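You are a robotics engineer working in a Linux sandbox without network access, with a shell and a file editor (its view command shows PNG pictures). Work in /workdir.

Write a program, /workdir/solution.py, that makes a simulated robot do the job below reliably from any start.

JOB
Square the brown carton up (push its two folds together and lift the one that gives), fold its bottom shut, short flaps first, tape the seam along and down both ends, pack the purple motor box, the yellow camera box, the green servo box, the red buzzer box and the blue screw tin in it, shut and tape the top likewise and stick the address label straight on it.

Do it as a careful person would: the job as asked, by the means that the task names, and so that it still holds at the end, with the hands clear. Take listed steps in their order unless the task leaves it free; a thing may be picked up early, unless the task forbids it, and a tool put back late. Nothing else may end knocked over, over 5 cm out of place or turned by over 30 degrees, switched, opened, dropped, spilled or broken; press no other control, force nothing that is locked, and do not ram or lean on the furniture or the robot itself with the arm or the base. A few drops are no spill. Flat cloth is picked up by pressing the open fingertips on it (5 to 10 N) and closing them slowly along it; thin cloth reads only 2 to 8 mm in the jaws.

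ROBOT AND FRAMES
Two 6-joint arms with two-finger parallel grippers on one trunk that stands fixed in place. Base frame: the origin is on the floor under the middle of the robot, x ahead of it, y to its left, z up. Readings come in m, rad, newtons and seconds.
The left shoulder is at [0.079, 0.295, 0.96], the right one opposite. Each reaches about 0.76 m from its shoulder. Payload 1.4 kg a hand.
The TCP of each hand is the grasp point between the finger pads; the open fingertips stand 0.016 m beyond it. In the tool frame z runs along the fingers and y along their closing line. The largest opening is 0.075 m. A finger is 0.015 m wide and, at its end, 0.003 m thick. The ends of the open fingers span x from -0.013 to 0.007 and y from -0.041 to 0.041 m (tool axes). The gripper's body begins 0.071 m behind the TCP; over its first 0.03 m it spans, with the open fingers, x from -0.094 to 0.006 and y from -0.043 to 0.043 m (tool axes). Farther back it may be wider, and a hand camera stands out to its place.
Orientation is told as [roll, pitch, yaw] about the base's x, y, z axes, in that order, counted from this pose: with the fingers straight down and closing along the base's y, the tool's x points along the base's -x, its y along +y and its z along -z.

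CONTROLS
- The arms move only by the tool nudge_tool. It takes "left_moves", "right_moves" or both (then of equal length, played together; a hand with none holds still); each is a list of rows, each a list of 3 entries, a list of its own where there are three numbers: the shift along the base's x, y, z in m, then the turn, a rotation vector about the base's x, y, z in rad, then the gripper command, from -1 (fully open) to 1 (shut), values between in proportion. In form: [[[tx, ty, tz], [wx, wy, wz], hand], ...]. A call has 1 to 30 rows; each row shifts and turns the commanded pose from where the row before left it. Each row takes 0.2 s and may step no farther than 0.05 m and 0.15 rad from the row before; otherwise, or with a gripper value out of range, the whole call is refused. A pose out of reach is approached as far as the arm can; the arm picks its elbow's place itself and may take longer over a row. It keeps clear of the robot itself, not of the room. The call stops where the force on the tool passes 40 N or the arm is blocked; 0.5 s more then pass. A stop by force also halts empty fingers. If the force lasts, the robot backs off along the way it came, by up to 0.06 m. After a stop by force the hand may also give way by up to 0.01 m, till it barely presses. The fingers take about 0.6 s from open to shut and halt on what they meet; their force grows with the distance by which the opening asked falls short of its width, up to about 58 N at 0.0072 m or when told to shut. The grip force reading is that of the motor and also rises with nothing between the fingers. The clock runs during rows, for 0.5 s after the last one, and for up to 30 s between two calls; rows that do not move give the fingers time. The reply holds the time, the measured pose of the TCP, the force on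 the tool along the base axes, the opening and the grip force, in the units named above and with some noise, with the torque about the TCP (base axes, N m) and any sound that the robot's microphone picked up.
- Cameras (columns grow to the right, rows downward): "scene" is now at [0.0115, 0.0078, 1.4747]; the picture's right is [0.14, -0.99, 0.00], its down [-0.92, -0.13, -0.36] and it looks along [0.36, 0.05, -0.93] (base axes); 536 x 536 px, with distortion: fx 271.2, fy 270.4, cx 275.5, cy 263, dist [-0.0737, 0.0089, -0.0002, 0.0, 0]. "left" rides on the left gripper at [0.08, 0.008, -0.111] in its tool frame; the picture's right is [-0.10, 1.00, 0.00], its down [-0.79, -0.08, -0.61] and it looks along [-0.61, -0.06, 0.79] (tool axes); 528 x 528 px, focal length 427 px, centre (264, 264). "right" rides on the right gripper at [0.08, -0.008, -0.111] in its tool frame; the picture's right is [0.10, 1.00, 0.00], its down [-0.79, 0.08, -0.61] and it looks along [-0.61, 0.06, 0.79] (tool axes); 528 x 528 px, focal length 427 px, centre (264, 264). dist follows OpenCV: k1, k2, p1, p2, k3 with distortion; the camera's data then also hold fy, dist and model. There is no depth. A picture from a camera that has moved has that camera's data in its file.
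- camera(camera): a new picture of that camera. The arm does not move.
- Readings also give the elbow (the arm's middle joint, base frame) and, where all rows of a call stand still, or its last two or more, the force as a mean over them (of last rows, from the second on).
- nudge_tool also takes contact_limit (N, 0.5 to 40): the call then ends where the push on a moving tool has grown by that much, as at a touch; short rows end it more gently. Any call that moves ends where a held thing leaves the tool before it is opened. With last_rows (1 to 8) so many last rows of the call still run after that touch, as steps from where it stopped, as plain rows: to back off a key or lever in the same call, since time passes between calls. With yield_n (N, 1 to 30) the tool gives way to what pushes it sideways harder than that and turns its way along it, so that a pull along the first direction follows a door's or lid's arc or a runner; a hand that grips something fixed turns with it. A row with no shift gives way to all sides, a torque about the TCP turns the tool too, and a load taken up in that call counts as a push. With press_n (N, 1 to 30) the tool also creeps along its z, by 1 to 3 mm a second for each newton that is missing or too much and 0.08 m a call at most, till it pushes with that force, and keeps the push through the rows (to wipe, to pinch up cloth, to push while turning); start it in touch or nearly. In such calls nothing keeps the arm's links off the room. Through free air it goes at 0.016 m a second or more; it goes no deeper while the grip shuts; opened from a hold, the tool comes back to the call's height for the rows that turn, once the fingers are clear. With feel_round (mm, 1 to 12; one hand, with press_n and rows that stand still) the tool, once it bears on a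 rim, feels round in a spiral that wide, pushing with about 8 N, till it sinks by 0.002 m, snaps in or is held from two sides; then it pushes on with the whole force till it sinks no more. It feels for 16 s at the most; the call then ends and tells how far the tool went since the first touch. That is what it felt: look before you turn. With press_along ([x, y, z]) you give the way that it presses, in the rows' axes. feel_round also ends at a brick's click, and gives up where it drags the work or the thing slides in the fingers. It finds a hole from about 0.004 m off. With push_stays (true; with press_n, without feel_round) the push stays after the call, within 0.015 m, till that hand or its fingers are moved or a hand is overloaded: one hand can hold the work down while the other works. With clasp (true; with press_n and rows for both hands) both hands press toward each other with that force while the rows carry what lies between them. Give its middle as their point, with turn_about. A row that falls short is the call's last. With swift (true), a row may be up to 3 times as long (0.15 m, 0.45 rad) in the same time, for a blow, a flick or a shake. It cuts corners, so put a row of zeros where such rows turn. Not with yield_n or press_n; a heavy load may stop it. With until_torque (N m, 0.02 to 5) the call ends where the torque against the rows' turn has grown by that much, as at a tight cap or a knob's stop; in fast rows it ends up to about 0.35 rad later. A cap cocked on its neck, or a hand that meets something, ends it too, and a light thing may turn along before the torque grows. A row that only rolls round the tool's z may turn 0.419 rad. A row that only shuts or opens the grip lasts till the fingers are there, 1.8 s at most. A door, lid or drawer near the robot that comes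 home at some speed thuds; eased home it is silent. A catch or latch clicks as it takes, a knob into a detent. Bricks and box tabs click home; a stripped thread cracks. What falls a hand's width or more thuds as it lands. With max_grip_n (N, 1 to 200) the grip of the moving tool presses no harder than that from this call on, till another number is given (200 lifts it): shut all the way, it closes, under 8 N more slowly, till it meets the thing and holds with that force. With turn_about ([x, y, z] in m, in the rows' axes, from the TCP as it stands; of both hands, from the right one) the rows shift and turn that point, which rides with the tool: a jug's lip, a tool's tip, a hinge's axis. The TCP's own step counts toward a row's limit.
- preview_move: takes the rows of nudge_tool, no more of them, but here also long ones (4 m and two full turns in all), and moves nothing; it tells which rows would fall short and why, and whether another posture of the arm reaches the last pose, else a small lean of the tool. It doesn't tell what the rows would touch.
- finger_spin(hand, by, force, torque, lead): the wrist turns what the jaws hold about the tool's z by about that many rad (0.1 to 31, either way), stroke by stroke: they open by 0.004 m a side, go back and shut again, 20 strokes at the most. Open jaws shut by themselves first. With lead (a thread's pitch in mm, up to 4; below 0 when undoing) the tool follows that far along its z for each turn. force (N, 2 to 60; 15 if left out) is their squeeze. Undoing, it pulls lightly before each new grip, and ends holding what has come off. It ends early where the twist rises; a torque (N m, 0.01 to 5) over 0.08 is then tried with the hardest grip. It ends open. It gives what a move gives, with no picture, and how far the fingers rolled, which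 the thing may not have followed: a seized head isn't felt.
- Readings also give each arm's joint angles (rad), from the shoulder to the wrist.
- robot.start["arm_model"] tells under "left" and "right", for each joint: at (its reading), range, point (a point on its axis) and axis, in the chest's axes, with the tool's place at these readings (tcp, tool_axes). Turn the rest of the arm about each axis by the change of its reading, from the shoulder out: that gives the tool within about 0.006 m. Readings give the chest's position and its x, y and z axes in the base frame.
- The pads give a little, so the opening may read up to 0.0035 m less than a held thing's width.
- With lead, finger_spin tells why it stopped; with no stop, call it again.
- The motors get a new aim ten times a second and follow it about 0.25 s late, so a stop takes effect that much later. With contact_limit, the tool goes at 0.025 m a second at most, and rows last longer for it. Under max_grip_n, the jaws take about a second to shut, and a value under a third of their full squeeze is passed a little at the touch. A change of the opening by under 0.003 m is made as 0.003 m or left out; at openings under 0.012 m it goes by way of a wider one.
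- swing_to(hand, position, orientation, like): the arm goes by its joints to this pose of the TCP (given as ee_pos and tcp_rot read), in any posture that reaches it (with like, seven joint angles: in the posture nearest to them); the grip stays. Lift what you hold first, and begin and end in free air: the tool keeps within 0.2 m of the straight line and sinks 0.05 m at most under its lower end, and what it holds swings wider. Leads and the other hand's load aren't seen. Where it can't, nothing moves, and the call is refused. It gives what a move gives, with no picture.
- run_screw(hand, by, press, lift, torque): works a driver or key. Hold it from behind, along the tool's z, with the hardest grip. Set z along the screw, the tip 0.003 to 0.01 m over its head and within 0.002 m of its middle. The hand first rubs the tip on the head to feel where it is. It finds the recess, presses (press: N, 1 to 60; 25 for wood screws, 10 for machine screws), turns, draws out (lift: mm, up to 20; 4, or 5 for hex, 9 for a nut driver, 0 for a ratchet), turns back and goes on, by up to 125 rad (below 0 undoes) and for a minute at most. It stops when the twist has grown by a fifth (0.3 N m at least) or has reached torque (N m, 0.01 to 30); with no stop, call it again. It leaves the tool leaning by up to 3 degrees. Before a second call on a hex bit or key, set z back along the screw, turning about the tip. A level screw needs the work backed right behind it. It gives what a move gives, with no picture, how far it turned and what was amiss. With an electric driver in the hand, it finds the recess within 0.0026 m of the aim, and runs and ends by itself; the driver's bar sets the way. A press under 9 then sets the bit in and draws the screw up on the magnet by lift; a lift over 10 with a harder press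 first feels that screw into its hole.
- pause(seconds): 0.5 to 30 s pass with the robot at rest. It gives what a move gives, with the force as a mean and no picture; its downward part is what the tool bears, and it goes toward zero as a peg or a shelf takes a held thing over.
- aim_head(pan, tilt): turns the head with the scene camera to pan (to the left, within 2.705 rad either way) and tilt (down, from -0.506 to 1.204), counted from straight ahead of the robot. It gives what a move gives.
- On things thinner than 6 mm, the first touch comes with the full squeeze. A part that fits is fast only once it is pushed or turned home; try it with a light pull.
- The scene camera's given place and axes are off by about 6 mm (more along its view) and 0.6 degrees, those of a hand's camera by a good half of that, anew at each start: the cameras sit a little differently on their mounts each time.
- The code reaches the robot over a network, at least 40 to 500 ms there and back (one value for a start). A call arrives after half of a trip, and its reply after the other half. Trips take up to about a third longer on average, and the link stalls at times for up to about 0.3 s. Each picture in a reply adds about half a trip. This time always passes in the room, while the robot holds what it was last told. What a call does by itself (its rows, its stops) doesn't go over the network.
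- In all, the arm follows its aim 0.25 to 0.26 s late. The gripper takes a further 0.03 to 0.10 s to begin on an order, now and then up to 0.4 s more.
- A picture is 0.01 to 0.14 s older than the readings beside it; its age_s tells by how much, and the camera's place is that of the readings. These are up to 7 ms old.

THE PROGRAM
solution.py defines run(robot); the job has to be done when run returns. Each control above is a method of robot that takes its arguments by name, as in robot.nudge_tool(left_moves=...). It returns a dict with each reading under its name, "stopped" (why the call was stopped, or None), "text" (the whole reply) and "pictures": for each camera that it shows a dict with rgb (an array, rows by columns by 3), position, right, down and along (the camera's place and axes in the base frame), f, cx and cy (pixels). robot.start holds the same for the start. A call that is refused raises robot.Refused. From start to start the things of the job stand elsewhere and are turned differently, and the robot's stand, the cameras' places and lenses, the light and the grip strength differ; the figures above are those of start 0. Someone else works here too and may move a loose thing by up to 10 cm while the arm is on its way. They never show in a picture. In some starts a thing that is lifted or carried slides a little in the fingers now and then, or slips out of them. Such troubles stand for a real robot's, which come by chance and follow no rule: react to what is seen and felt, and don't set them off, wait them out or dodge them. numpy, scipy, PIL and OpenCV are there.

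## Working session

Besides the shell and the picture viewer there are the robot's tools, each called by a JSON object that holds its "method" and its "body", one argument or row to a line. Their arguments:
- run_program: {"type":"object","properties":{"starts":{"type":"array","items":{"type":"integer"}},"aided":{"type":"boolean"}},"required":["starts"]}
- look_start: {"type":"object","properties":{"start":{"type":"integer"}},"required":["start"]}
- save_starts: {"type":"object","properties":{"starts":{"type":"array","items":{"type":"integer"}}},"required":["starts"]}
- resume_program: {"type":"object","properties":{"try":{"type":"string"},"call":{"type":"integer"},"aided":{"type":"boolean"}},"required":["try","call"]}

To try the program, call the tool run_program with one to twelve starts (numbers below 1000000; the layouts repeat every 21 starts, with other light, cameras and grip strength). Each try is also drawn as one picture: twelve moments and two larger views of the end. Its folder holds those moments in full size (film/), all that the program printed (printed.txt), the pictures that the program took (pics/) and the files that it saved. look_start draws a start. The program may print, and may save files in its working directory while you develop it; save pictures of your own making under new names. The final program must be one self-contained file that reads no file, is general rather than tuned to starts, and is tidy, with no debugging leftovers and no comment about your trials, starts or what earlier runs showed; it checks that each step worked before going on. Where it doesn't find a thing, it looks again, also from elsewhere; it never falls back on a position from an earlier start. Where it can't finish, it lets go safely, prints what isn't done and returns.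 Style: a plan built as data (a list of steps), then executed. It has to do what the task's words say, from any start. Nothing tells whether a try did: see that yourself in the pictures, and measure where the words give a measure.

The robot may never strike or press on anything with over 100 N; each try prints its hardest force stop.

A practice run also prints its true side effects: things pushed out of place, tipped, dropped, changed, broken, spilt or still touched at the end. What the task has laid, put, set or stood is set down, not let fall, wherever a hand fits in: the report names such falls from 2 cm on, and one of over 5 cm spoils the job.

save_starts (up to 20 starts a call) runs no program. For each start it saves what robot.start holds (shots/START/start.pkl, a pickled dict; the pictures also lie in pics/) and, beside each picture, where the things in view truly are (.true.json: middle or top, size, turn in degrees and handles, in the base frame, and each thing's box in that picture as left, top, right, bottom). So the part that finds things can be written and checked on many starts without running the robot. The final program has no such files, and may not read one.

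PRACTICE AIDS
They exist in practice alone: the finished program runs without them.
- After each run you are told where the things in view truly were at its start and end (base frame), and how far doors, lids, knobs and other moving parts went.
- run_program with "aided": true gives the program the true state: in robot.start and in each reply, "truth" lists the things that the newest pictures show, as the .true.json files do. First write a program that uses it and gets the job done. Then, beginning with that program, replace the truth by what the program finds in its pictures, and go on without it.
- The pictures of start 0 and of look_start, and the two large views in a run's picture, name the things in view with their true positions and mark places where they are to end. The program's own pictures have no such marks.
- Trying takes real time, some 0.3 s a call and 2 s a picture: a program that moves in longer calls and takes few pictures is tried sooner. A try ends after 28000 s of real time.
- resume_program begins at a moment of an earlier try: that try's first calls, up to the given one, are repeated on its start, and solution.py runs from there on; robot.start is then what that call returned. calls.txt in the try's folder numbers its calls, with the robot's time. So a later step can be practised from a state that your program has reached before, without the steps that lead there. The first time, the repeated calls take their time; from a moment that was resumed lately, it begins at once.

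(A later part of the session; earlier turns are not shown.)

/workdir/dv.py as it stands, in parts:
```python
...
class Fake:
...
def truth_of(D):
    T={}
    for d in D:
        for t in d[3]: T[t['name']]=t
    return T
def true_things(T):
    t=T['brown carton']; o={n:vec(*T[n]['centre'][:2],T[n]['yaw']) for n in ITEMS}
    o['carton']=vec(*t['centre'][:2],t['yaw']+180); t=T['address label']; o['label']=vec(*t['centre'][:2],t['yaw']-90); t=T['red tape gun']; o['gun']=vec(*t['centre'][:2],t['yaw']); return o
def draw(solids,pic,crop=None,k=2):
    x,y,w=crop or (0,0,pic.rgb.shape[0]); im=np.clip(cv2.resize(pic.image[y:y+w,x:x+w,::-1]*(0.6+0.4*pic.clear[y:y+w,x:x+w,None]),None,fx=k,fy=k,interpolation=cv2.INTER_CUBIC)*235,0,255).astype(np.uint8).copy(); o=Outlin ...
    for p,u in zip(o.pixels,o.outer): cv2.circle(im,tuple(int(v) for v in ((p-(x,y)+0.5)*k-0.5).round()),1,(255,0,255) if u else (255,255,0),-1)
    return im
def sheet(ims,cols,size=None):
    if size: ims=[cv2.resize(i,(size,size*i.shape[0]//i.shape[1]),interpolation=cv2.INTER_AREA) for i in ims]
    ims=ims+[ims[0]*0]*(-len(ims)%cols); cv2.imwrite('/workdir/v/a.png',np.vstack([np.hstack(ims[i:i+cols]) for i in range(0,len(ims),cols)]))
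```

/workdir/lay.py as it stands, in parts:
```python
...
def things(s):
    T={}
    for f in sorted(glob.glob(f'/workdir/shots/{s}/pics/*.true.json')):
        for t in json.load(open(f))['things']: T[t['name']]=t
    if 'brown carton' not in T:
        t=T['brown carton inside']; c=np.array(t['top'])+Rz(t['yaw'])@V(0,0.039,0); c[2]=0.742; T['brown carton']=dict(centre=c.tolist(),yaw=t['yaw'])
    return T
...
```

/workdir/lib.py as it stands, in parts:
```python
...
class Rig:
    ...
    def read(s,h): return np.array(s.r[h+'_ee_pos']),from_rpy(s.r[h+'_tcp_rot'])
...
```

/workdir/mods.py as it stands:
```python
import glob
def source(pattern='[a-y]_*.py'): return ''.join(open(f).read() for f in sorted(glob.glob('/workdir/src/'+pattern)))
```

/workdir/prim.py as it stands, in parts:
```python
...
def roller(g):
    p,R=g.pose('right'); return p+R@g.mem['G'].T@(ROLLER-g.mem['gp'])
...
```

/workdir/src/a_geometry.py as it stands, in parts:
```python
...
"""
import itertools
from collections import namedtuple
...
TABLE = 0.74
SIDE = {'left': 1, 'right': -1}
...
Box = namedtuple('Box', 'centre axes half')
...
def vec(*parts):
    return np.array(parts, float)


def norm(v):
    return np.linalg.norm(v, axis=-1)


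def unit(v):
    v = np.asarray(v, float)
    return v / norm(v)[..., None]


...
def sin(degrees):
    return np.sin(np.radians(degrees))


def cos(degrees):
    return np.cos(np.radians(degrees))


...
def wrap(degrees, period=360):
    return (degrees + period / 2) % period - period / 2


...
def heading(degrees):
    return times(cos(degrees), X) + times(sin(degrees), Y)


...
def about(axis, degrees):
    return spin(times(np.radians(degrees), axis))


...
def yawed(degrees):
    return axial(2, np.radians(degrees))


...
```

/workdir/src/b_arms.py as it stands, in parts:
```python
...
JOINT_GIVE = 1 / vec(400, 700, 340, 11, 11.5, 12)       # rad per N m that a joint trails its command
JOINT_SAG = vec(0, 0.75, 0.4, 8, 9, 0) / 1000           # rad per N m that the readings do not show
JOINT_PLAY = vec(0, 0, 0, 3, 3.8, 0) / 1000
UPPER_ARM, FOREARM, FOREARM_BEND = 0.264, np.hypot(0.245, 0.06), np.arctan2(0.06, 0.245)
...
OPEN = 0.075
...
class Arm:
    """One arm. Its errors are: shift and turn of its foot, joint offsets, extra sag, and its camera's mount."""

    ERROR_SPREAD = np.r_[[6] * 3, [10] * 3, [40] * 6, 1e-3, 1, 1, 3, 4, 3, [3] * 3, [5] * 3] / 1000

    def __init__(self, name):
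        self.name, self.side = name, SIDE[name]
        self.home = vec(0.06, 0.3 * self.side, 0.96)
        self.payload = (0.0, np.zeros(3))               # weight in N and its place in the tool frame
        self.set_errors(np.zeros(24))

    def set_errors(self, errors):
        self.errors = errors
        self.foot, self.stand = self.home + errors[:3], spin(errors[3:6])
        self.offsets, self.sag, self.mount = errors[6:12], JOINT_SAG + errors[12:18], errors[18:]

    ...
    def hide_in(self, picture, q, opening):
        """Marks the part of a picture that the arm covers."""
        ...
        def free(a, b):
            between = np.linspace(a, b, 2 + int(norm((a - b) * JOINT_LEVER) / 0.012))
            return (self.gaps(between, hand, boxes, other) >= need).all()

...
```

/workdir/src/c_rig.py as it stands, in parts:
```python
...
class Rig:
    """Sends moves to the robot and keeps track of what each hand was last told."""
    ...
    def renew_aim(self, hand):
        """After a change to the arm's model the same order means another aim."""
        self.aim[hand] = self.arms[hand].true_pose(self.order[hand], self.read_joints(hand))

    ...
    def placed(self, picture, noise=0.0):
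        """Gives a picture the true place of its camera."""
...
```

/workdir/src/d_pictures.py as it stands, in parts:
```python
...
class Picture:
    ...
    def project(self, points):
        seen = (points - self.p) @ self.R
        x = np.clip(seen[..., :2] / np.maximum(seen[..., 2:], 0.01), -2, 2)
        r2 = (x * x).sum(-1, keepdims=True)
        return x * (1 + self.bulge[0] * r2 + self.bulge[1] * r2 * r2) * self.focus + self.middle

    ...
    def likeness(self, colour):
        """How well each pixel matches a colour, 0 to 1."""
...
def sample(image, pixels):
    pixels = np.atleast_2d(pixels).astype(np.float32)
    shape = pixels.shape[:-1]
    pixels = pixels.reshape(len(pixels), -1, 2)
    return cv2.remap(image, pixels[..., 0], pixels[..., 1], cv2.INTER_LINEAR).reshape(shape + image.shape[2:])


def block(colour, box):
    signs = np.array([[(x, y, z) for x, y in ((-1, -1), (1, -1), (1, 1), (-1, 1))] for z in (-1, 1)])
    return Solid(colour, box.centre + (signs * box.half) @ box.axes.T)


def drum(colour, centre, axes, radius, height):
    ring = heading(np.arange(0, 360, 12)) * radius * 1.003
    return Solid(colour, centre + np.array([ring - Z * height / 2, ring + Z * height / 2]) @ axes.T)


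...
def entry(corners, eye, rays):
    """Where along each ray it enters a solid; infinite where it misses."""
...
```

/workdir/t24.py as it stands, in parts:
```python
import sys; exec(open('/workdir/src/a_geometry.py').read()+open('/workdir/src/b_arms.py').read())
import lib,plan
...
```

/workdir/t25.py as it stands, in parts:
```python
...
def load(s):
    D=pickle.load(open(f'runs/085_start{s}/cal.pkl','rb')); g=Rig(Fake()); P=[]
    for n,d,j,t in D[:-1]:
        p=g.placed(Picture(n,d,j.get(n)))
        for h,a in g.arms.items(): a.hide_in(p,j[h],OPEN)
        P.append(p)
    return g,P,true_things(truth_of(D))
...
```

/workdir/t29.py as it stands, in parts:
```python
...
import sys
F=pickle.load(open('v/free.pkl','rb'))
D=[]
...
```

```bash
cd /workdir && python - <<'E'
import json,glob,pickle
from lay import things
T=things(0)
for n,t in T.items(): print(n,{k:v for k,v in t.items() if k not in('name','box')})
S=set()
for s in range(21): S|=set(things(s))
print(S-set(T))
E
grep -n "def truth_boxes" -A16 plan.py; cat > t32.py <<'E'
from dv import *
ims=[]
for s in(1,6,9,13,16):
    D=pickle.load(open(f'runs/085_start{s}/cal.pkl','rb')); ims.append(cv2.resize(D[0][1]['rgb'][20:400,60:480,::-1],None,fx=1.5,fy=1.5))
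D=pickle.load(open(f'runs/085_start16/cal.pkl','rb')); ims.append(cv2.resize(D[12][1]['rgb'][...,::-1],ims[0].shape[1::-1]))
sheet(ims,3)
E
python t32.py
```

```text
brown carton {'centre': [0.474, 0.125, 0.742], 'size': [0.22, 0.091, 0.004], 'yaw': -84.0, 'tilt': 0, 'foot_top_z': [0.74, 0.743]}
purple motor box {'centre': [0.327, 0.268, 0.764], 'size': [0.045, 0.045, 0.048], 'yaw': 173.0, 'tilt': 0, 'foot_top_z': [0.74, 0.788]}
brown carton inside {'top': [0.435, 0.121, 0.818], 'size': [0.208, 0.138], 'yaw': -84.0}
yellow camera box {'centre': [0.305, -0.027, 0.758], 'size': [0.042, 0.042, 0.036], 'yaw': -64.0, 'tilt': 0, 'foot_top_z': [0.74, 0.776]}
green servo box {'centre': [0.518, -0.181, 0.757], 'size': [0.05, 0.03, 0.034], 'yaw': -82.0, 'tilt': 0, 'foot_top_z': [0.74, 0.774]}
red buzzer box {'centre': [0.36, 0.368, 0.753], 'size': [0.052, 0.028, 0.026], 'yaw': 116.0, 'tilt': 0, 'foot_top_z': [0.74, 0.766]}
blue screw tin {'centre': [0.39, -0.179, 0.756], 'size': [0.044, 0.044, 0.032], 'yaw': 145.0, 'tilt': 0, 'foot_top_z': [0.74, 0.772]}
address label {'centre': [0.439, 0.341, 0.815], 'size': [0.076, 0.114, 0.0], 'yaw': -95.0, 'tilt': 0, 'foot_top_z': [0.814, 0.816]}
brown carton left bottom flap {'centre': [0.391, 0.151, 0.748], 'handles': [[0.364, 0.125, 0.749]], 'moves': 'turns', 'axis': [0.1, -0.99, 0.03], 'pivot': [0.429, 0.155, 0.748], 'now': 0.0, 'shut_open': [90.0, 0.0]}
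brown carton front bottom flap {'centre': [0.391, 0.116, 0.742], 'handles': [[0.357, 0.149, 0.742]], 'moves': 'turns', 'axis': [-0.1, 0.99, 0.0], 'pivot': [0.429, 0.12, 0.742], 'now': 0.0, 'shut_open': [90.0, 0.0]}
label feeder {'centre': [0.465, 0.338, 0.777], 'size': [0.12, 0.118, 0.075], 'yaw': -95.0, 'tilt': 0, 'foot_top_z': [0.74, 0.815]}
brown carton left wall {'centre': [0.47, 0.159, 0.748], 'moves': 'turns', 'axis': [-0.99, -0.1, 0.0], 'pivot': [0.478, 0.085, 0.749], 'now': 2.0, 'shut_open': [90.0, 0.0]}
brown carton left top flap {'centre': [0.55, 0.168, 0.748], 'handles': [[0.58, 0.17, 0.748]], 'moves': 'turns', 'axis': [-0.1, 0.99, -0.03], 'pivot': [0.512, 0.164, 0.748], 'now': 0.0, 'shut_open': [90.0, 0.0]}
red tape gun {'centre': [0.499, -0.316, 0.769], 'size': [0.307, 0.125, 0.058], 'yaw': -1.0, 'tilt': 0, 'foot_top_z': [0.74, 0.798], 'handles': [[0.405, -0.331, 0.769]]}
brown carton front top flap {'centre': [0.557, 0.133, 0.742], 'handles': [[0.587, 0.136, 0.742]], 'moves': 'turns', 'axis': [0.1, -0.99, 0.0], 'pivot': [0.519, 0.129, 0.742], 'now': 0.0, 'shut_open': [90.0, 0.0]}
brown carton back bottom flap {'centre': [0.406, -0.033, 0.751], 'handles': [[0.38, -0.071, 0.751]], 'moves': 'turns', 'axis': [0.1, -0.99, 0.0], 'pivot': [0.444, -0.029, 0.751], 'now': 0.0, 'shut_open': [90.0, 0.0]}
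{'blue parts dish', 'brown carton back top flap', 'brown carton back wall', 'brown carton right bottom flap'}
80:def truth_boxes(g):
81-    T=g.truth; out=list(FIXED)+[(V(g.mem.get('board',0.74)+0.05,0,0.9),I3,V(0.05,0.3,0.2))]
82-    for n,t in T.items():
83-        if n.split()[0] in('purple','yellow','green','blue','label','address') or n=='red buzzer box' or (n=='red tape gun' and not g.mem.get('gun_held')):
84-            out.append((np.array(t['centre']),Rz(t['yaw']),np.array(t['size'])/2))
85-    ang={''.join(w[0] for w in n[13:].split()[:2]).upper():t['now'] for n,t in T.items() if 'now' in t}
86-    return out+carton_boxes(*g.mem['carton'],ang)
87-def local_of(g,h,w=None):
88-    B=hand_balls(h,max(g.r[h+'_opening'],w or 0))
89-    return np.vstack([B,g.mem['load'][h]]) if h in g.mem.get('load',{}) else B
90-def other_of(g,h):
91-    k=OTHER[h]; C,r=balls(k,g.q(k),local_of(g,k)); return C[0],r
92-def goto(g,h,w,width=None,ds=0.035,dq=0.11):
93-    q0=ik(h,*g.cmd[h]); q0=g.q(h) if q0 is None else q0; q1=ik(h,*w[:2]); assert q1 is not None and margin(h,*w[:2])>0,'goto unreachable'
94-    loc=local_of(g,h,width); B=truth_boxes(g); o=other_of(g,h); e=gaps(h,q1,loc,B,o)[0]
95-    if e.min()<0.004: print('  goal close',e.argmin(),len(B),e.min().round(3)); assert e.min()>-0.004
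96-    P=route(h,q0,q1,loc,B,o); assert P is not None,'no route'
```

View /workdir/v/a.png

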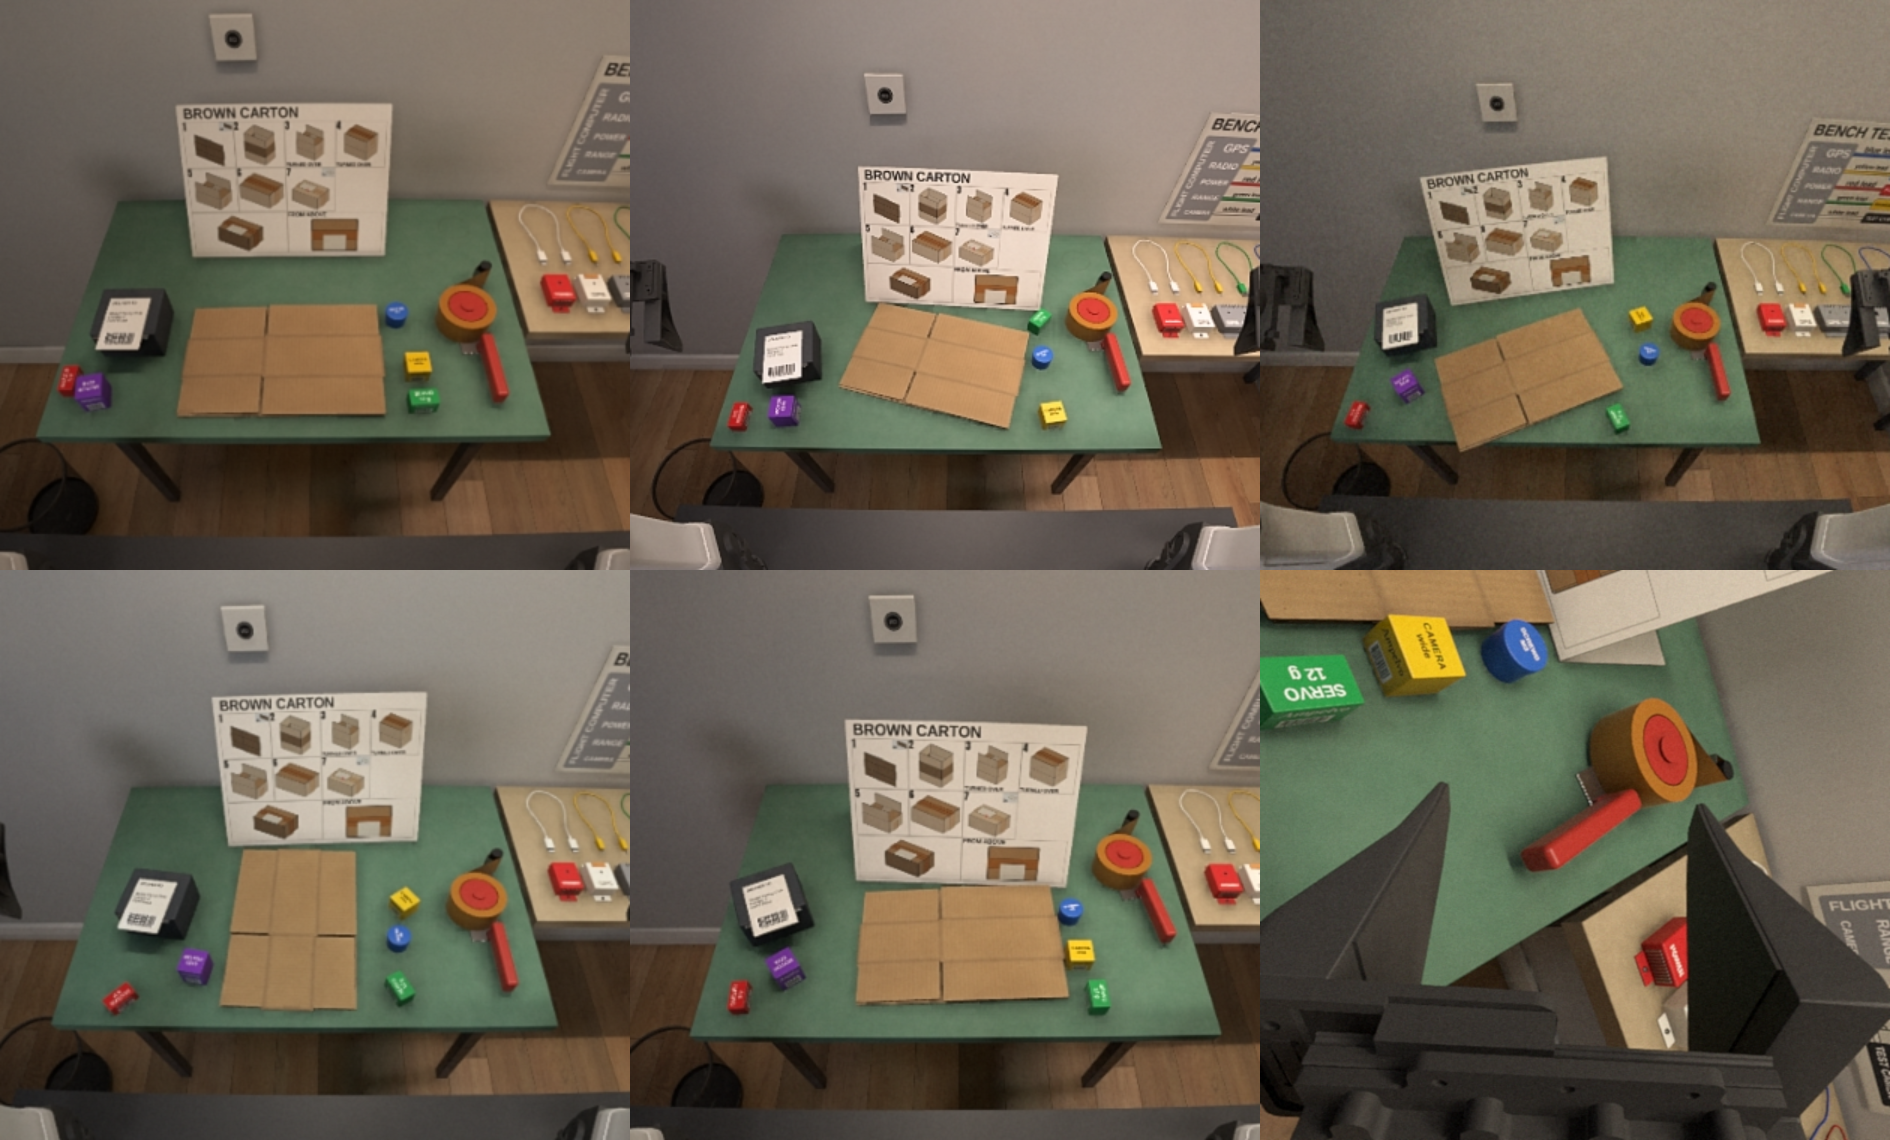

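```bash
cd /workdir && cat > src/e_things.py <<'E'

# ---------------------------------------------------------------------------------------------------------------------
# The things on the table
# ---------------------------------------------------------------------------------------------------------------------

TIN, RED, YELLOW = 'blue screw tin', 'red buzzer box', 'yellow camera box'
GREEN, PURPLE = 'green servo box', 'purple motor box'
SIZES = {TIN: vec(0.043, 0.043, 0.032), RED: vec(0.052, 0.028, 0.026), YELLOW: vec(0.042, 0.042, 0.036),
         GREEN: vec(0.050, 0.030, 0.034), PURPLE: vec(0.045, 0.045, 0.048)}
LABEL = vec(0.114, 0.076, 0.0004)

# The tape gun in its own frame: x to the nose, y to its back, z along the roller.
ROLLER, ROLL = vec(0.143, -0.052, 0), vec(0.036, 0.0085, 0)
GUN_BALLS = np.array([(x, -0.017, 0, 0.019) for x in (-0.14, -0.11, -0.08, -0.05)]
                     + [(*(ROLL + 0.03 * heading(a)), 0.034) for a in range(0, 360, 60)]
                     + [(x, y, z, 0.014) for x, y in ((0.144, -0.053), (0.134, -0.035), (0.11, -0.04))
                        for z in (-0.016, 0.016)])

# The carton in its own frame: x along the seams, z along the walls' height.
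LENGTH, WIDTH, FLAP, CARD = 0.22, 0.15, 0.076, 0.003
HALF = vec(0.1135, 0.078, 0.0475)                       # outside, with the flaps shut
LONG_HINGE, SHORT_HINGE = 0.045, 0.042


class Thing:
    """Something that stands at a place (x, y, yaw), with its middle at some height over the table. It shows from
    above as a patch of its colour and area around its mark; turns are the yaws worth trying on such a patch."""

    height, mark, turns = 0.0, np.zeros(3), (0, 90)
    doubt = vec(0.008, 0.008, 8)

    def __init__(self, place=(0, 0, 0)):
        self.place = np.array(place, float)

    def changed(self, **changes):
        other = copy.deepcopy(self)
        other.__dict__.update(changes)
        return other

    def pose(self):
        return vec(*self.place[:2], TABLE + self.height), yawed(self.place[2])

    def part(self, centre, half):
        p, R = self.pose()
        return Box(p + R @ centre, R, np.array(half))

    def yaws(self, long_side):
        return long_side + np.array(self.turns)

    def solids(self):
        return [block(self.colour, box) for box in self.boxes()]


class Bench(Thing):
    colour, area, height, mark, doubt = 'table', 0.45, -0.012, Z * 0.012, vec(0.015, 0.015, 1)
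    half = vec(0.32, 0.45, 0.012)

    def yaws(self, long_side):
        return [0]

    def boxes(self):
        return [self.part(np.zeros(3), self.half)]

    def room(self, points):
        """How far points are inside the top's edges."""
        p, R = self.pose()
        return (self.half - np.abs((points - p) @ R))[..., :2].min(-1)


class Board(Thing):
    """The sheet of instructions that leans at the back; its place is the middle of its lower edge."""

    colour, area, mark, doubt = 'white', 0.09, vec(0.05, 0, 0.13), vec(0.02, 0.02, 5)
    width, length, lean = 0.375, 0.275, 21

    def yaws(self, long_side):
        return [-8, 8]

    def boxes(self):
        p, R = self.pose()
        R = R @ about(Y, self.lean)
        return [Box(p + R @ vec(0.002, 0, self.length / 2), R, vec(0.002, self.width / 2, self.length / 2)),
                self.part(vec(0.1, 0, 0.08), vec(0.04, self.width / 2, 0.08))]

    def solids(self):
        return [block('white', self.boxes()[0])]


class Item(Thing):
    turns = (0, 45, 90)

    def __init__(self, name):
        super().__init__()
        self.size, self.round, self.colour = SIZES[name], name == TIN, name.split()[0]
        self.height, self.mark, self.area = self.size[2] / 2, Z * self.size[2] / 4, 1.3 * self.size[0] * self.size[1]

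    def boxes(self):
        return [self.part(np.zeros(3), self.size / 2)]

    def solids(self):
        return [drum(self.colour, *self.pose(), self.size[0] / 2, self.size[2])] if self.round else super().solids()


class Feeder(Thing):
    """The label feeder. Its place is that of the label, with x towards the label's free end."""

    colour, area, height, loaded = 'white', LABEL[0] * LABEL[1], 0.0752, True

    def yaws(self, long_side):
        return [180 + wrap(long_side, 180)]

    def boxes(self):
        body = self.part(vec(-0.026, 0, -0.038), vec(0.059, 0.06, 0.0375))
        return [body] + [self.part(np.zeros(3), LABEL / 2)] * self.loaded

    def solids(self):
        return [block(colour, box) for colour, box in zip((None, 'white'), self.boxes())]


class Gun(Thing):
    colour, area, height, mark, turns = 'tape', 0.008, 0.029, ROLL + Z * 0.01, range(0, 360, 24)

    def boxes(self):
        return [self.part(ROLL, (0.05, 0.05, 0.029)), self.part(vec(-0.08, -0.018, -0.007), (0.074, 0.012, 0.022)),
                self.part(vec(0.12, -0.04, 0), (0.036, 0.024, 0.029))]

    def solids(self):
        return gun_solids(*self.pose())


def gun_solids(p, R):
    return [drum('tape', p + R @ (ROLL + Z * 0.001), R, 0.054, 0.0485),
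            drum('red', p + R @ (ROLL + Z * 0.0253), R, 0.037, 0.002),
            block('red', Box(p + R @ vec(-0.0884, -0.018, 0.0005), R, vec(0.0645, 0.0095, 0.015))),
            drum('dark', p + R @ ROLLER, R, 0.0115, 0.0525)]


class Carton(Thing):
    """The carton. While it lies on a long wall, its place is that wall's middle. skew is the angle at the fold that
    gives (90 when square). flaps holds the angles (0 straight on, 90 shut) of the flaps at -z and at +z, each in the
    order of the walls at -y, +x, +y and -x. When it stands, +z is the upper end."""

    colour, doubt = 'card', vec(0.008, 0.008, 3)

    def __init__(self):
        super().__init__()
        self.lying, self.skew, self.flaps = True, 2.0, np.zeros((2, 4))

    @property
    def height(self):
        return 0.004 if self.lying else 0.048 if self.flaps[0, 0] > 80 else LONG_HINGE + FLAP

    @property
    def mark(self):
        return vec(-cos(self.skew), 0, sin(self.skew)) * WIDTH / 2 * self.lying

    @property
    def area(self):
        return 0.09 if self.lying else 0.06

    @property
    def turns(self):
        return range(0, 360, 180 if self.skew < 10 else 20)

    def pose(self):
        p, R = super().pose()
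        return (p + R @ self.mark, R @ about(X, 90)) if self.lying else (p, R)

    def boxes(self):
        """Each wall, followed by its two flaps."""
        (p, R), across = self.pose(), heading(180 - self.skew) * WIDTH
        folds = [(X * LENGTH * a + across * b) / 2 for a, b in ((-1, -1), (1, -1), (1, 1), (-1, 1), (-1, -1))]
        plates = []
        for i, (a, b) in enumerate(zip(folds, folds[1:])):
            along, hinge = unit(b - a), SHORT_HINGE if i % 2 else LONG_HINGE
            out, half = vec(along[1], -along[0], 0), norm(b - a) / 2
            middle = (a + b) / 2 + out * (CARD / 2 + 0.0005 * (i % 2))
            plates.append(Box(p + R @ middle, R @ np.array([Z, along, out]).T, vec(hinge, half, CARD / 2)))
            for end, angle in zip((-Z, Z), self.flaps[:, i]):
                up = end * cos(angle) - out * sin(angle)
                plates.append(Box(p + R @ (middle + end * hinge + up * FLAP / 2),
                                  R @ np.array([up, along, end * sin(angle) + out * cos(angle)]).T,
                                  vec(FLAP / 2, half - 0.0035, CARD / 2)))
        return plates

E
sed -i 's/^import itertools$/import copy\nimport itertools/' src/a_geometry.py
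cat > src/f_world.py <<'E'

# ---------------------------------------------------------------------------------------------------------------------
# Finding the things, and calibrating arms and cameras against them
# ---------------------------------------------------------------------------------------------------------------------

BENCH, BOARD, CARTON, GUN, FEEDER = 'table', 'board', 'brown carton', 'tape gun', 'label feeder'
BODY = [Box(vec(0, 0, 0.79), np.eye(3), vec(0.165, 0.42, 0.108)), Box(vec(0, 0, 1.2), np.eye(3), vec(0.06, 0.05, 0.4))]
GOOD_MATCH = 0.3


class World:
    """What is known of the things that stand on the table."""

    def __init__(self, things=()):
        self.things = dict(things)

    def __getitem__(self, name):
        return self.things[name]

    def having(self, changes):
        return World({name: thing for name, thing in {**self.things, **changes}.items() if thing})

    def boxes(self, *left_out):
        return BODY + [box for name, thing in self.things.items() if name not in left_out for box in thing.boxes()]

    def screens(self, *left_out):
        """The solids that may hide something."""
        return [solid._replace(colour=None) for name, thing in self.things.items()
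                if name not in left_out + (BENCH,) for solid in thing.solids()]

    def refine(self, name, thing, pictures, scale=1.0):
        """Fits the place of a thing that is about where it is thought to be."""
        screens = self.screens(name)
        result = fit(lambda place: (thing.changed(place=place).solids() + screens, pictures),
                     thing.place, thing.doubt * scale)
        return thing.changed(place=result.values), result

    def patches(self, picture, thing):
        """Middle and direction of the patches on the table that have a thing's colour and about its area."""
        step, z = 0.004, TABLE + thing.height + thing.mark[2]
        points = np.stack(np.broadcast_arrays(*np.ogrid[0.18:1.1:step, -0.66:0.66:step], z), -1)
        mask = sample(picture.likeness(thing.colour) * picture.clear, picture.project(points)) > 0.45
        if BENCH in self.things:
            mask &= self[BENCH].room(points) > 0.004 * (thing.colour == 'card') - 0.01 * (thing.colour != 'card')
        mask = cv2.morphologyEx(mask.astype(np.uint8), cv2.MORPH_CLOSE, np.ones((3, 3)))
        count, labels, stats, _ = cv2.connectedComponentsWithStats(mask)
        misfit = np.abs(np.log(stats[1:, cv2.CC_STAT_AREA] * step ** 2 / thing.area))
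        for index in np.argsort(misfit)[:min(3, (misfit < 1.5).sum())]:
            middle, (a, b), angle = cv2.minAreaRect((points[labels == index + 1][:, :2] * 1000).astype(np.float32))
            yield vec(*middle, 0) / 1000, angle + 90 * (b > a)

    def search(self, name, thing, pictures):
        """Tries a thing on all patches of its colour. Returns it at the best place, or None."""
        best, score = None, 0.7 * GOOD_MATCH
        for picture in pictures:
            for middle, long_side in self.patches(picture, thing):
                for yaw in thing.yaws(long_side):
                    place = np.r_[(middle - yawed(yaw) @ thing.mark)[:2], yaw]
                    found, result = self.refine(name, thing.changed(place=place), pictures, 1.5)
                    if result.match * min(1, result.seen + 0.4) > score:
                        best, score = found, result.match * min(1, result.seen + 0.4)
        return best and self.refine(name, best, pictures, 0.5)[0]

    def survey(self, pictures):
        """Looks for all that has not been found yet. Returns the names still missing."""
        wanted = {BENCH: Bench(), BOARD: Board(), CARTON: Carton(), GUN: Gun(), FEEDER: Feeder()}
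        wanted.update({name: Item(name) for name in (PURPLE, YELLOW, GREEN, TIN, RED)})
        for name, thing in wanted.items():
            if name not in self.things and (found := self.search(name, thing, pictures)):
                self.things[name] = found
        return [name for name in wanted if name not in self.things]


def calibrate(rig, world, pictures):
    """Fits the errors of head and arms, the places of the things and the joints' play in each picture (the first one
    is the head's) to the outlines: coarsely arm by arm, then picture by picture, and at last all together."""
    names = [name for name in world.things if name not in (BENCH, BOARD)]
    parts = [(np.zeros(6), vec(6, 6, 9, 10, 10, 10) / 1000)] + [(Arm.USUAL_ERRORS, Arm.ERROR_SPREAD)] * 2
    parts += [(np.zeros(6), np.full(6, 0.002))] * len(pictures[1:])
    parts += [(world[name].place, vec(0.02, 0.02, 10)) for name in names]
    expected, spread = (np.concatenate(column) for column in zip(*parts))
    slots = np.split(np.arange(len(expected)), np.cumsum([len(part[0]) for part in parts]))
    plays, places, values = slots[2:2 + len(pictures)], slots[2 + len(pictures):], expected.copy()

    @functools.lru_cache(64)
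    def solids(name, *place):
        return world[name].changed(place=vec(*place)).solids()

    def stage(values, shown):
        rig.head_mount = values[slots[0]]
        for arm, slot in zip(rig.arms.values(), slots[1:]):
            arm.set_errors(values[slot])
        return ([solid for name, slot in zip(names, places) for solid in solids(name, *values[slot])],
                [rig.placed(pictures[i], values[plays[i]]) for i in shown])

    def fit_some(slot, shown, widths, *rounds):
        def partial(some):
            values[slot] = some
            return stage(values, shown)
        result = fit(partial, values[slot], widths, *rounds)
        values[slot] = result.values
        return result.match

    for hand, slot in zip(rig.arms, slots[1:]):
        shown, coarse = [i for i, picture in enumerate(pictures) if picture.name == hand], [0, 1, 2, 4, *range(6, 12)]
        fit_some(slot[coarse], shown, 1.2 * spread[slot[coarse]] + 0.005, (1, 0.4, 0.2), (3,))
    matches = [fit_some(plays[i], [i], np.full(6, 0.02), (1, 0.4), (3, 2)) for i in range(1, len(pictures))]
    shown = [0] + [i + 1 for i, match in enumerate(matches) if match > GOOD_MATCH]
    result = fit(lambda values: stage(values, shown), expected, spread * 0.5, (), (3, 2, 1.2), values)
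    stage(result.values, shown)
    for name, slot in zip(names, places):
        world[name].place = result.values[slot]
    for hand in SIDE:
        rig.renew_aim(hand)
    return result.match, min(sum(pictures[i].name == hand for i in shown) for hand in SIDE)

E
sed -i 's/^import itertools$/import functools\nimport itertools/' src/a_geometry.py
python - <<'E'
s=open('/workdir/src/b_arms.py').read()
s=s.replace("    ERROR_SPREAD = np.r_[[6] * 3, [10] * 3, [40] * 6, 1e-3, 1, 1, 3, 4, 3, [3] * 3, [5] * 3] / 1000\n",
"    USUAL_ERRORS = np.r_[4, 1, -2, 0, -8, np.zeros(19)] / 1000\n    ERROR_SPREAD = vec(10, 3, 3, 4, 8, 4, 10, 10, 10, 35, 25, 40, 0.01, 0.5, 1, 2, 3, 0.01, 2, 2, 5, 5, 5, 5) / 1000\n")
s=s.replace("JOINT_SAG = vec(0, 0.75, 0.4, 8, 9, 0) / 1000 ","JOINT_SAG = vec(0, 0.75, 0.6, 7, 6, 0) / 1000 ").replace("JOINT_PLAY = vec(0, 0, 0, 3, 3.8, 0) / 1000","JOINT_PLAY = vec(0, 0, 0, 2.2, 2.2, 0) / 1000")
open('/workdir/src/b_arms.py','w').write(s)
s=open('/workdir/dv.py').read()
s=s[:s.index('def true_things')]+'''def true_things(T):
    o={n:vec(*T[n]['centre'][:2],T[n]['yaw']) for n in SIZES if n in T}
    for k,n,d in((CARTON,'brown carton',180),(FEEDER,'address label',-90),(GUN,'red tape gun',0)):
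        if n in T: o[k]=vec(*T[n]['centre'][:2],T[n]['yaw']+d)
    return o
def load(s):
    D=pickle.load(open(f'runs/085_start{s}/cal.pkl','rb')); g=Rig(Fake()); P=[]
    for n,d,j,t in D[:-1]:
        p=g.placed(Picture(n,d,j.get(n)))
        for h,a in g.arms.items(): a.hide_in(p,j[h],OPEN)
        P.append(p)
    return g,P,true_things(truth_of(D))
def errs(w,o,align=False):
    K=[k for k in o if k in w.things]; A=np.array([w[k].place for k in K]); B=np.array([o[k] for k in K]); a=0; t=0
    if align:
        a0,b0=A[:,:2].mean(0),B[:,:2].mean(0); u,v=A[:,:2]-a0,B[:,:2]-b0; a=np.degrees(np.arctan2((u[:,0]*v[:,1]-u[:,1]*v[:,0]).sum(),(u*v).sum())); A=np.c_[u@yawed(a)[:2,:2].T+b0,A[:,2]+a]
    return ' '.join(f"{k.split()[0][:3]} {d[0]*1000:.0f},{d[1]*1000:.0f},{0 if k==TIN else wrap(d[2],360 if k not in SIZES else 180 if k in(RED,GREEN) else 90):.0f}" for k,d in zip(K,A-B))
'''+s[s.index('def draw'):]
open('/workdir/dv.py','w').write(s)
E
cat > t33.py <<'E'
from dv import *
ims=[]
for s in(1,6,9,13,16):
    g,P,o=load(s); w=World(); t=time.time(); print(s,w.survey(P[:1]),round(time.time()-t,1),errs(w,o),w[BENCH].place,w[BOARD].place)
    ims.append(draw([x for t in w.things.values() for x in t.solids()],P[0],(60,40,420),2)[:680])
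sheet(ims,3,630)
E
python t33.py
```

```text
1 [] 3.3 blu 9,16,0 red 4,17,1 yel 7,15,-2 gre 7,15,-1 pur 4,18,1 bro 7,17,0 lab 4,19,1 tap 9,17,0 [0.6791 0.0579 0.3201] [0.796  0.0561 0.6196]
6 [] 2.6 blu 10,-5,0 red 13,-1,-0 yel 8,-4,-2 gre 10,-4,3 pur 10,-1,2 bro 12,-5,-1 lab 11,-1,0 tap 9,-5,0 [ 0.643   0.0357 -0.3473] [ 0.6798 -0.0186 -4.0883]
9 [] 3.3 blu 16,-7,0 red 21,-6,1 yel 16,-8,-2 gre 15,-5,0 pur 19,-6,1 bro 19,-6,-1 lab 20,-6,-0 tap 15,-6,-0 [ 0.65    0.0826 -0.5304] [ 0.724   0.1493 10.005 ]
13 [] 2.1 blu 15,-3,0 red 14,-4,0 yel 15,-4,1 gre 13,-3,0 pur 14,-3,0 bro 15,-4,-1 lab 14,-3,0 tap 15,-4,-0 [ 0.6376  0.0341 -0.1946] [0.7526 0.0222 1.8441]
16 ['brown carton'] 1.8 blu 1,8,0 red -1,6,0 yel 0,8,-1 gre 1,7,-0 pur -0,7,1 lab -1,7,-0 tap 1,10,1 [ 0.6242 -0.0008  0.226 ] [ 0.6856 -0.0463 -2.5486]
```

View /workdir/v/a.png

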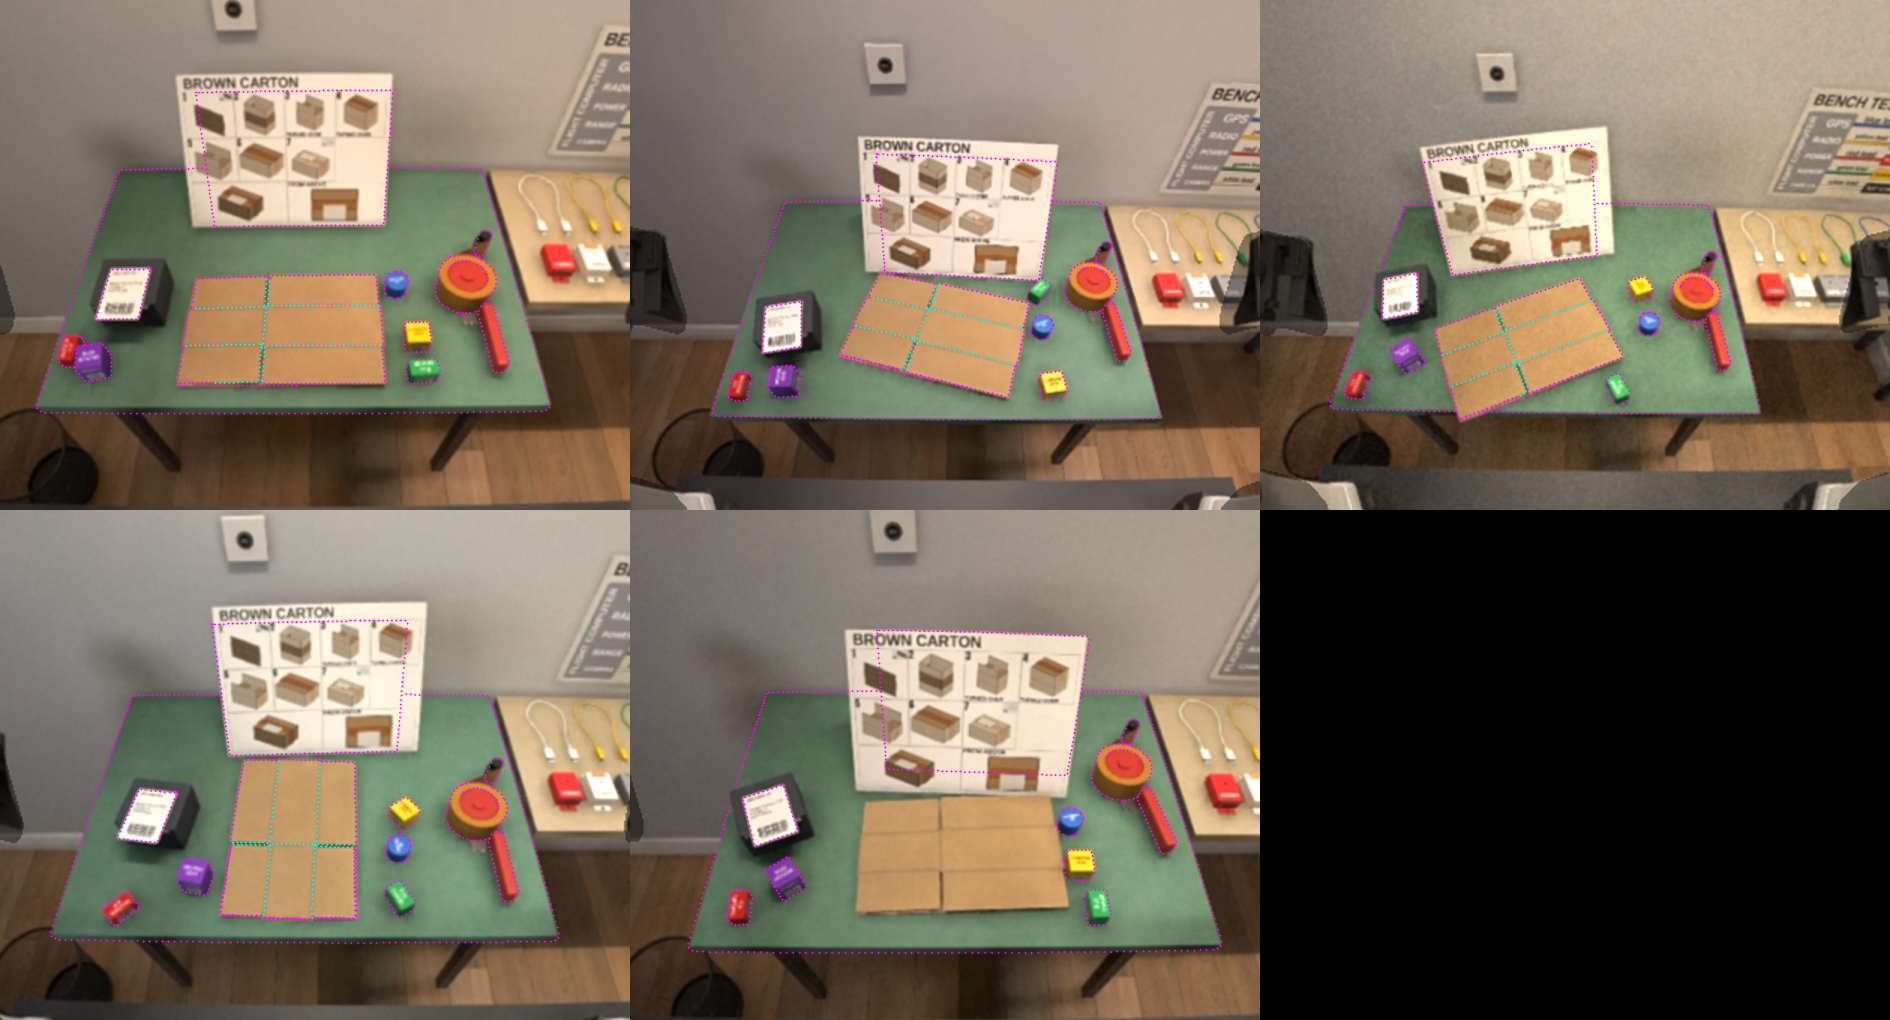

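```bash
cd /workdir && python - <<'E'
s=open('src/e_things.py').read()
s=s.replace("""0.45, -0.012, Z * 0.012, vec(0.015, 0.015, 1)
    half = vec(0.32, 0.45, 0.012)""","""0.45, -0.04, Z * 0.04, vec(0.015, 0.015, 1)
    half = vec(0.32, 0.45, 0.04)""").replace("""    def room(self, points):
        \"\"\"How far""","""    def solids(self):
        return [block(self.colour, self.part(Z * 0.039, self.half - Z * 0.039))]

    def room(self, points):
        \"\"\"How far""").replace("0.375, 0.275, 21","0.42, 0.315, 21")
open('src/e_things.py','w').write(s)
E
cat > t34.py <<'E'
from dv import *
F=pickle.load(open('v/free.pkl','rb'))
for s in(1,6,9,13,16):
    g,P,o=load(s)
    for p,x in zip(P,F[s][0]): p.p,p.R=x
    w=World(); m=w.survey(P[:1]); b=w[BOARD]; S=w.screens(BOARD)
    st=lambda x:(b.changed(place=x[:3],width=x[3],length=x[4],lean=x[5]).solids()+S,P)
    f=fit(st,np.r_[b.place,.42,.315,21],[.01,.01,2,.015,.02,4],(1,.4,.2),(3,2,1.2)); print(s,m,f.values,round(f.match,2),errs(w,o))
    b=w[BENCH]; S=w.screens(); f=fit(lambda x:(b.changed(place=x[:3],half=vec(*x[3:],.04)).solids()+S,P),np.r_[b.place,.32,.45],[.01,.01,1,.01,.01]); print('   ',f.values,f.match)
E
python t34.py
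```

```text
1 [] [ 0.7864  0.0594  0.4854  0.4202  0.302  28.4417] 0.48 blu 1,-1,0 red -1,-3,2 yel -1,-1,-2 gre -1,0,-1 pur -1,0,0 bro -0,-0,-0 lab -2,-0,0 tap -0,0,0
    [ 0.6676  0.0385 -0.0291  0.3125  0.4497] 0.4548927844698101
6 [] [ 0.6669  0.0079 -3.2707  0.4219  0.303  28.7672] 0.5 blu 0,0,0 red 1,-0,-0 yel -1,0,-1 gre -0,1,4 pur -1,1,2 bro 1,-1,-0 lab -1,0,0 tap -0,0,0
    [ 0.6185  0.0386 -0.1381  0.3133  0.45  ] 0.4737245010393539
9 [] [ 0.7079  0.1355 11.1975  0.4202  0.3023 28.4109] 0.53 blu 0,-0,0 red 0,-0,0 yel -0,-1,-1 gre -1,0,1 pur -1,-0,2 bro 0,-0,-0 lab -1,-0,-0 tap -0,0,0
    [ 0.6186  0.0894 -0.0685  0.3136  0.4498] 0.4678490372625992
13 [] [ 0.7378  0.0046  2.3122  0.4216  0.3023 28.7605] 0.61 blu 0,0,0 red -1,-1,0 yel -0,0,2 gre -1,-0,1 pur -1,0,0 bro -0,-0,-1 lab -1,0,0 tap 0,0,0
    [ 0.6174  0.0393 -0.033   0.3125  0.4503] 0.4690588144765658
16 [] [ 0.6192 -0.0209 -2.2698  0.4199  0.3069 30.1113] 0.7 blu 0,0,0 red 0,-1,0 yel -0,0,-1 gre -0,-1,-0 pur 0,0,0 bro 83,-150,-179 lab -1,-0,-1 tap 1,1,0
    [ 0.6187 -0.0109  0.0507  0.3138  0.4499] 0.4570064777536865
```

```bash
cd /workdir && python - <<'E'
s=open('src/e_things.py').read()
s=s.replace("0.42, 0.315, 21","0.42, 0.302, 28.6").replace("half = vec(0.32, 0.45, 0.04)","half = vec(0.313, 0.45, 0.04)").replace("vec(0.05, 0, 0.13), vec(0.02","vec(0.07, 0, 0.13), vec(0.02").replace("self.part(vec(0.1, 0, 0.08), vec(0.04, self.width / 2, 0.08))","self.part(vec(0.12, 0, 0.06), vec(0.06, self.width / 2, 0.06))")
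s=s.replace("""    def solids(self):
        return [block(self.colour, box) for box in self.boxes()]
""","""    def solids(self):
        return [block(self.colour, box) for box in self.boxes()]

    def credit(self, picture):
        \"\"\"How well details other than the outline agree with a picture, up to about 1.\"\"\"
        return 1.0
""")
s=s.replace("""    def boxes(self):
        \"\"\"Each wall""","""    def credit(self, picture):
        \"\"\"The flat carton shows which way round it lies by the dark slots between its upper flaps.\"\"\"
        if self.skew > 10:
            return 1.0
        p, R = Thing.pose(self)
        x, y = np.meshgrid(np.linspace(-0.009, 0.009, 13), np.outer((-1, 1), np.linspace(0.055, 0.11, 8)))
        shade = sample(picture.image, picture.project(p + np.stack([x + LENGTH / 2 - WIDTH, y, 0 * x + 0.006], -1) @ R.T))
        return 0.7 + np.median(1 - shade[..., 0].min(1) / shade[..., 0].max(1))

    def boxes(self):
        \"\"\"Each wall""").replace("x + LENGTH / 2 - WIDTH","x - LENGTH / 2")
open('src/e_things.py','w').write(s)
s=open('src/f_world.py').read()
s=s.replace("""                    if result.match * min(1, result.seen + 0.4) > score:
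                        best, score = found, result.match * min(1, result.seen + 0.4)
""","""                    merit = result.match * min(1, result.seen + 0.4) * found.credit(picture)
                    if merit > score:
                        best, score = found, merit
""")
s=s.replace("""        if BENCH in self.things:
            mask &= self[BENCH].room(points) > 0.004 * (thing.colour == 'card') - 0.01 * (thing.colour != 'card')
""","""        if BENCH in self.things:
            mask &= self[BENCH].room(points) > (0.004 if thing.colour == 'card' else -0.015)
        if BOARD in self.things:
            rays = points[mask] - picture.p
            mask[mask] = np.isinf(entry(self[BOARD].solids()[0].corners, picture.p, rays))
""")
open('src/f_world.py','w').write(s)
E
cat > t33.py <<'E'
from dv import *
import sys
R={}
for s in(1,6,9,13,16):
    g,P,o=load(s); w=World(); t=time.time(); m=w.survey(P[:1]); c=w[CARTON]; print(s,m,round(time.time()-t,1),'credit',c.credit(P[0]),c.changed(place=c.place+np.r_[-0.15*heading(c.place[2])[:2],180]).credit(P[0]))
    t=time.time(); print('  ',calibrate(g,w,P),round(time.time()-t,1)); print('  ',errs(w,o)); print('  ',errs(w,o,True))
    for h,a in g.arms.items(): e=a.errors*1000; print('     ',h[0],'foot',e[:3].round(),e[3:6].round(),'off',e[6:12].round(),'sag',e[12:18].round(1),'mnt',e[18:].round())
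    R[s]=(g.head_mount,{h:a.errors for h,a in g.arms.items()},{k:t.place for k,t in w.things.items()})
pickle.dump(R,open('v/cal.pkl','wb'))
E
python t33.py
```

```text
1 [] 2.7 credit 0.710555 0.99603105
   (np.float64(0.5877293453613683), 9) 10.4
   blu 3,6,0 red -4,5,-0 yel 2,5,1 gre 2,4,1 pur -3,5,-1 bro -1,5,1 lab -3,5,1 tap 4,6,1
   blu 1,-0,0 red 0,0,-1 yel -0,-0,0 gre -0,-0,0 pur 0,0,-1 bro -0,-0,0 lab -0,0,-0 tap 0,0,0
      l foot [10.  5. -3.] [ -3. -18.   1.] off [-5.  6.  6. 26. -2. 56.] sag [-0.   0.2  0.2 -0.3 -0.4  0. ] mnt [-3.  0.  3. -4.  5.  5.]
      r foot [15.  0.  1.] [ -2. -16.   0.] off [  2.   8.   9.  30. -15. -19.] sag [-0.   0.1  0.4  0.3 -1.1  0. ] mnt [-1. -1. -1. -2. -5. -3.]
6 [] 2.0 credit 0.94590586 0.7100979
   (np.float64(0.44440204426383306), 9) 10.2
   blu 10,0,0 red 9,-2,-0 yel 8,-0,0 gre 10,0,-0 pur 9,-1,-0 bro -30,-147,-180 lab 9,-1,0 tap 10,1,1
   blu 7,19,0 red 2,16,-0 yel 6,18,0 gre 7,20,0 pur 3,17,0 bro -33,-128,-179 lab 2,18,1 tap 7,20,1
      l foot [11.  2. -2.] [ -3. -18.  -0.] off [ 2.  6.  3. -2. -1. 70.] sag [ 0.   0.4 -0.3 -1.2  1.1  0. ] mnt [ -1.   1.   4. -11.   0.   0.]
      r foot [-4. -1. -1.] [ -1. -21.  -0.] off [ -2.   8.  -1. -42.  -3.  16.] sag [ 0.  -0.3 -0.1 -0.3  0.4  0. ] mnt [ 1. -2.  2. -1.  2.  1.]
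9 [] 2.6 credit 1.0190444 0.7250556
   (np.float64(0.457637387783831), 9) 10.3
   blu 9,-5,0 red 11,-4,0 yel 9,-5,0 gre 9,-4,0 pur 11,-5,1 bro 72,-142,-179 lab 12,-4,-0 tap 10,-5,1
   blu -8,17,0 red -9,17,0 yel -8,17,1 gre -9,17,1 pur -8,17,1 bro 55,-120,-179 lab -8,18,0 tap -6,17,1
      l foot [5. 2. 0.] [-4. -5. -0.] off [  2.   1.   2. -46. -14.   4.] sag [-0.   0.2 -0.1 -1.1  0.1  0. ] mnt [-1. -1. -2.  7. -2. -1.]
      r foot [22. -1.  0.] [-5. -1. -2.] off [-11.   1.  -1.  47. -19. -75.] sag [ 0.  -0.1 -0.1 -0.5  0.1  0. ] mnt [-0.  1. -7. -0.  0. -1.]
13 [] 1.9 credit 1.1224856 0.7089888
   (np.float64(0.49224787381145907), 9) 9.3
   blu 4,1,0 red 4,0,1 yel 3,1,-0 gre 3,0,0 pur 4,0,-1 bro 153,-4,179 lab 4,0,0 tap 4,2,0
   blu -17,1,0 red -22,-1,1 yel -18,2,0 gre -17,-1,1 pur -20,-1,-0 bro 130,-3,180 lab -21,1,1 tap -15,2,1
      l foot [11.  1.  1.] [ 4. -7.  0.] off [ -2.  -3.   6.   8. -21.  21.] sag [-0.   0.2 -0.  -0.3  0.5  0. ] mnt [-1. -1. -1.  3. -0.  1.]
      r foot [16. -0.  1.] [ -3. -10.  -1.] off [ -9.  10.  -2.  47. -35.  22.] sag [-0.   0.2 -0.5 -0.1  0.8  0. ] mnt [ 1. -1. -2.  2. -5. -4.]
16 [] 1.9 credit 0.7161912 0.9886447
   (np.float64(0.5797792228899938), 9) 9.4
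   blu 1,2,0 red -1,1,-0 yel 0,1,-0 gre 1,1,-0 pur -1,2,1 bro -1,1,-0 lab -1,1,-0 tap 2,3,1
   blu 0,0,0 red 0,0,-1 yel -1,0,-0 gre -0,-0,-0 pur 0,0,1 bro -0,-0,-0 lab -0,-0,-1 tap 1,1,0
      l foot [-3.  5. -2.] [ 1. -9.  2.] off [-10.  -5.   2. -19. -31.  21.] sag [-0.   0.2  0.1 -0.4 -0.6  0. ] mnt [-1. -2.  6. -2. -1. -1.]
      r foot [13. -1. -2.] [ -3. -20.  -1.] off [ -7.   9.   6.  36. -38.   4.] sag [-0.   0.2  0.   0.4  0.6  0. ] mnt [  1.   3. -13.  -3.  -1.  -2.]
```

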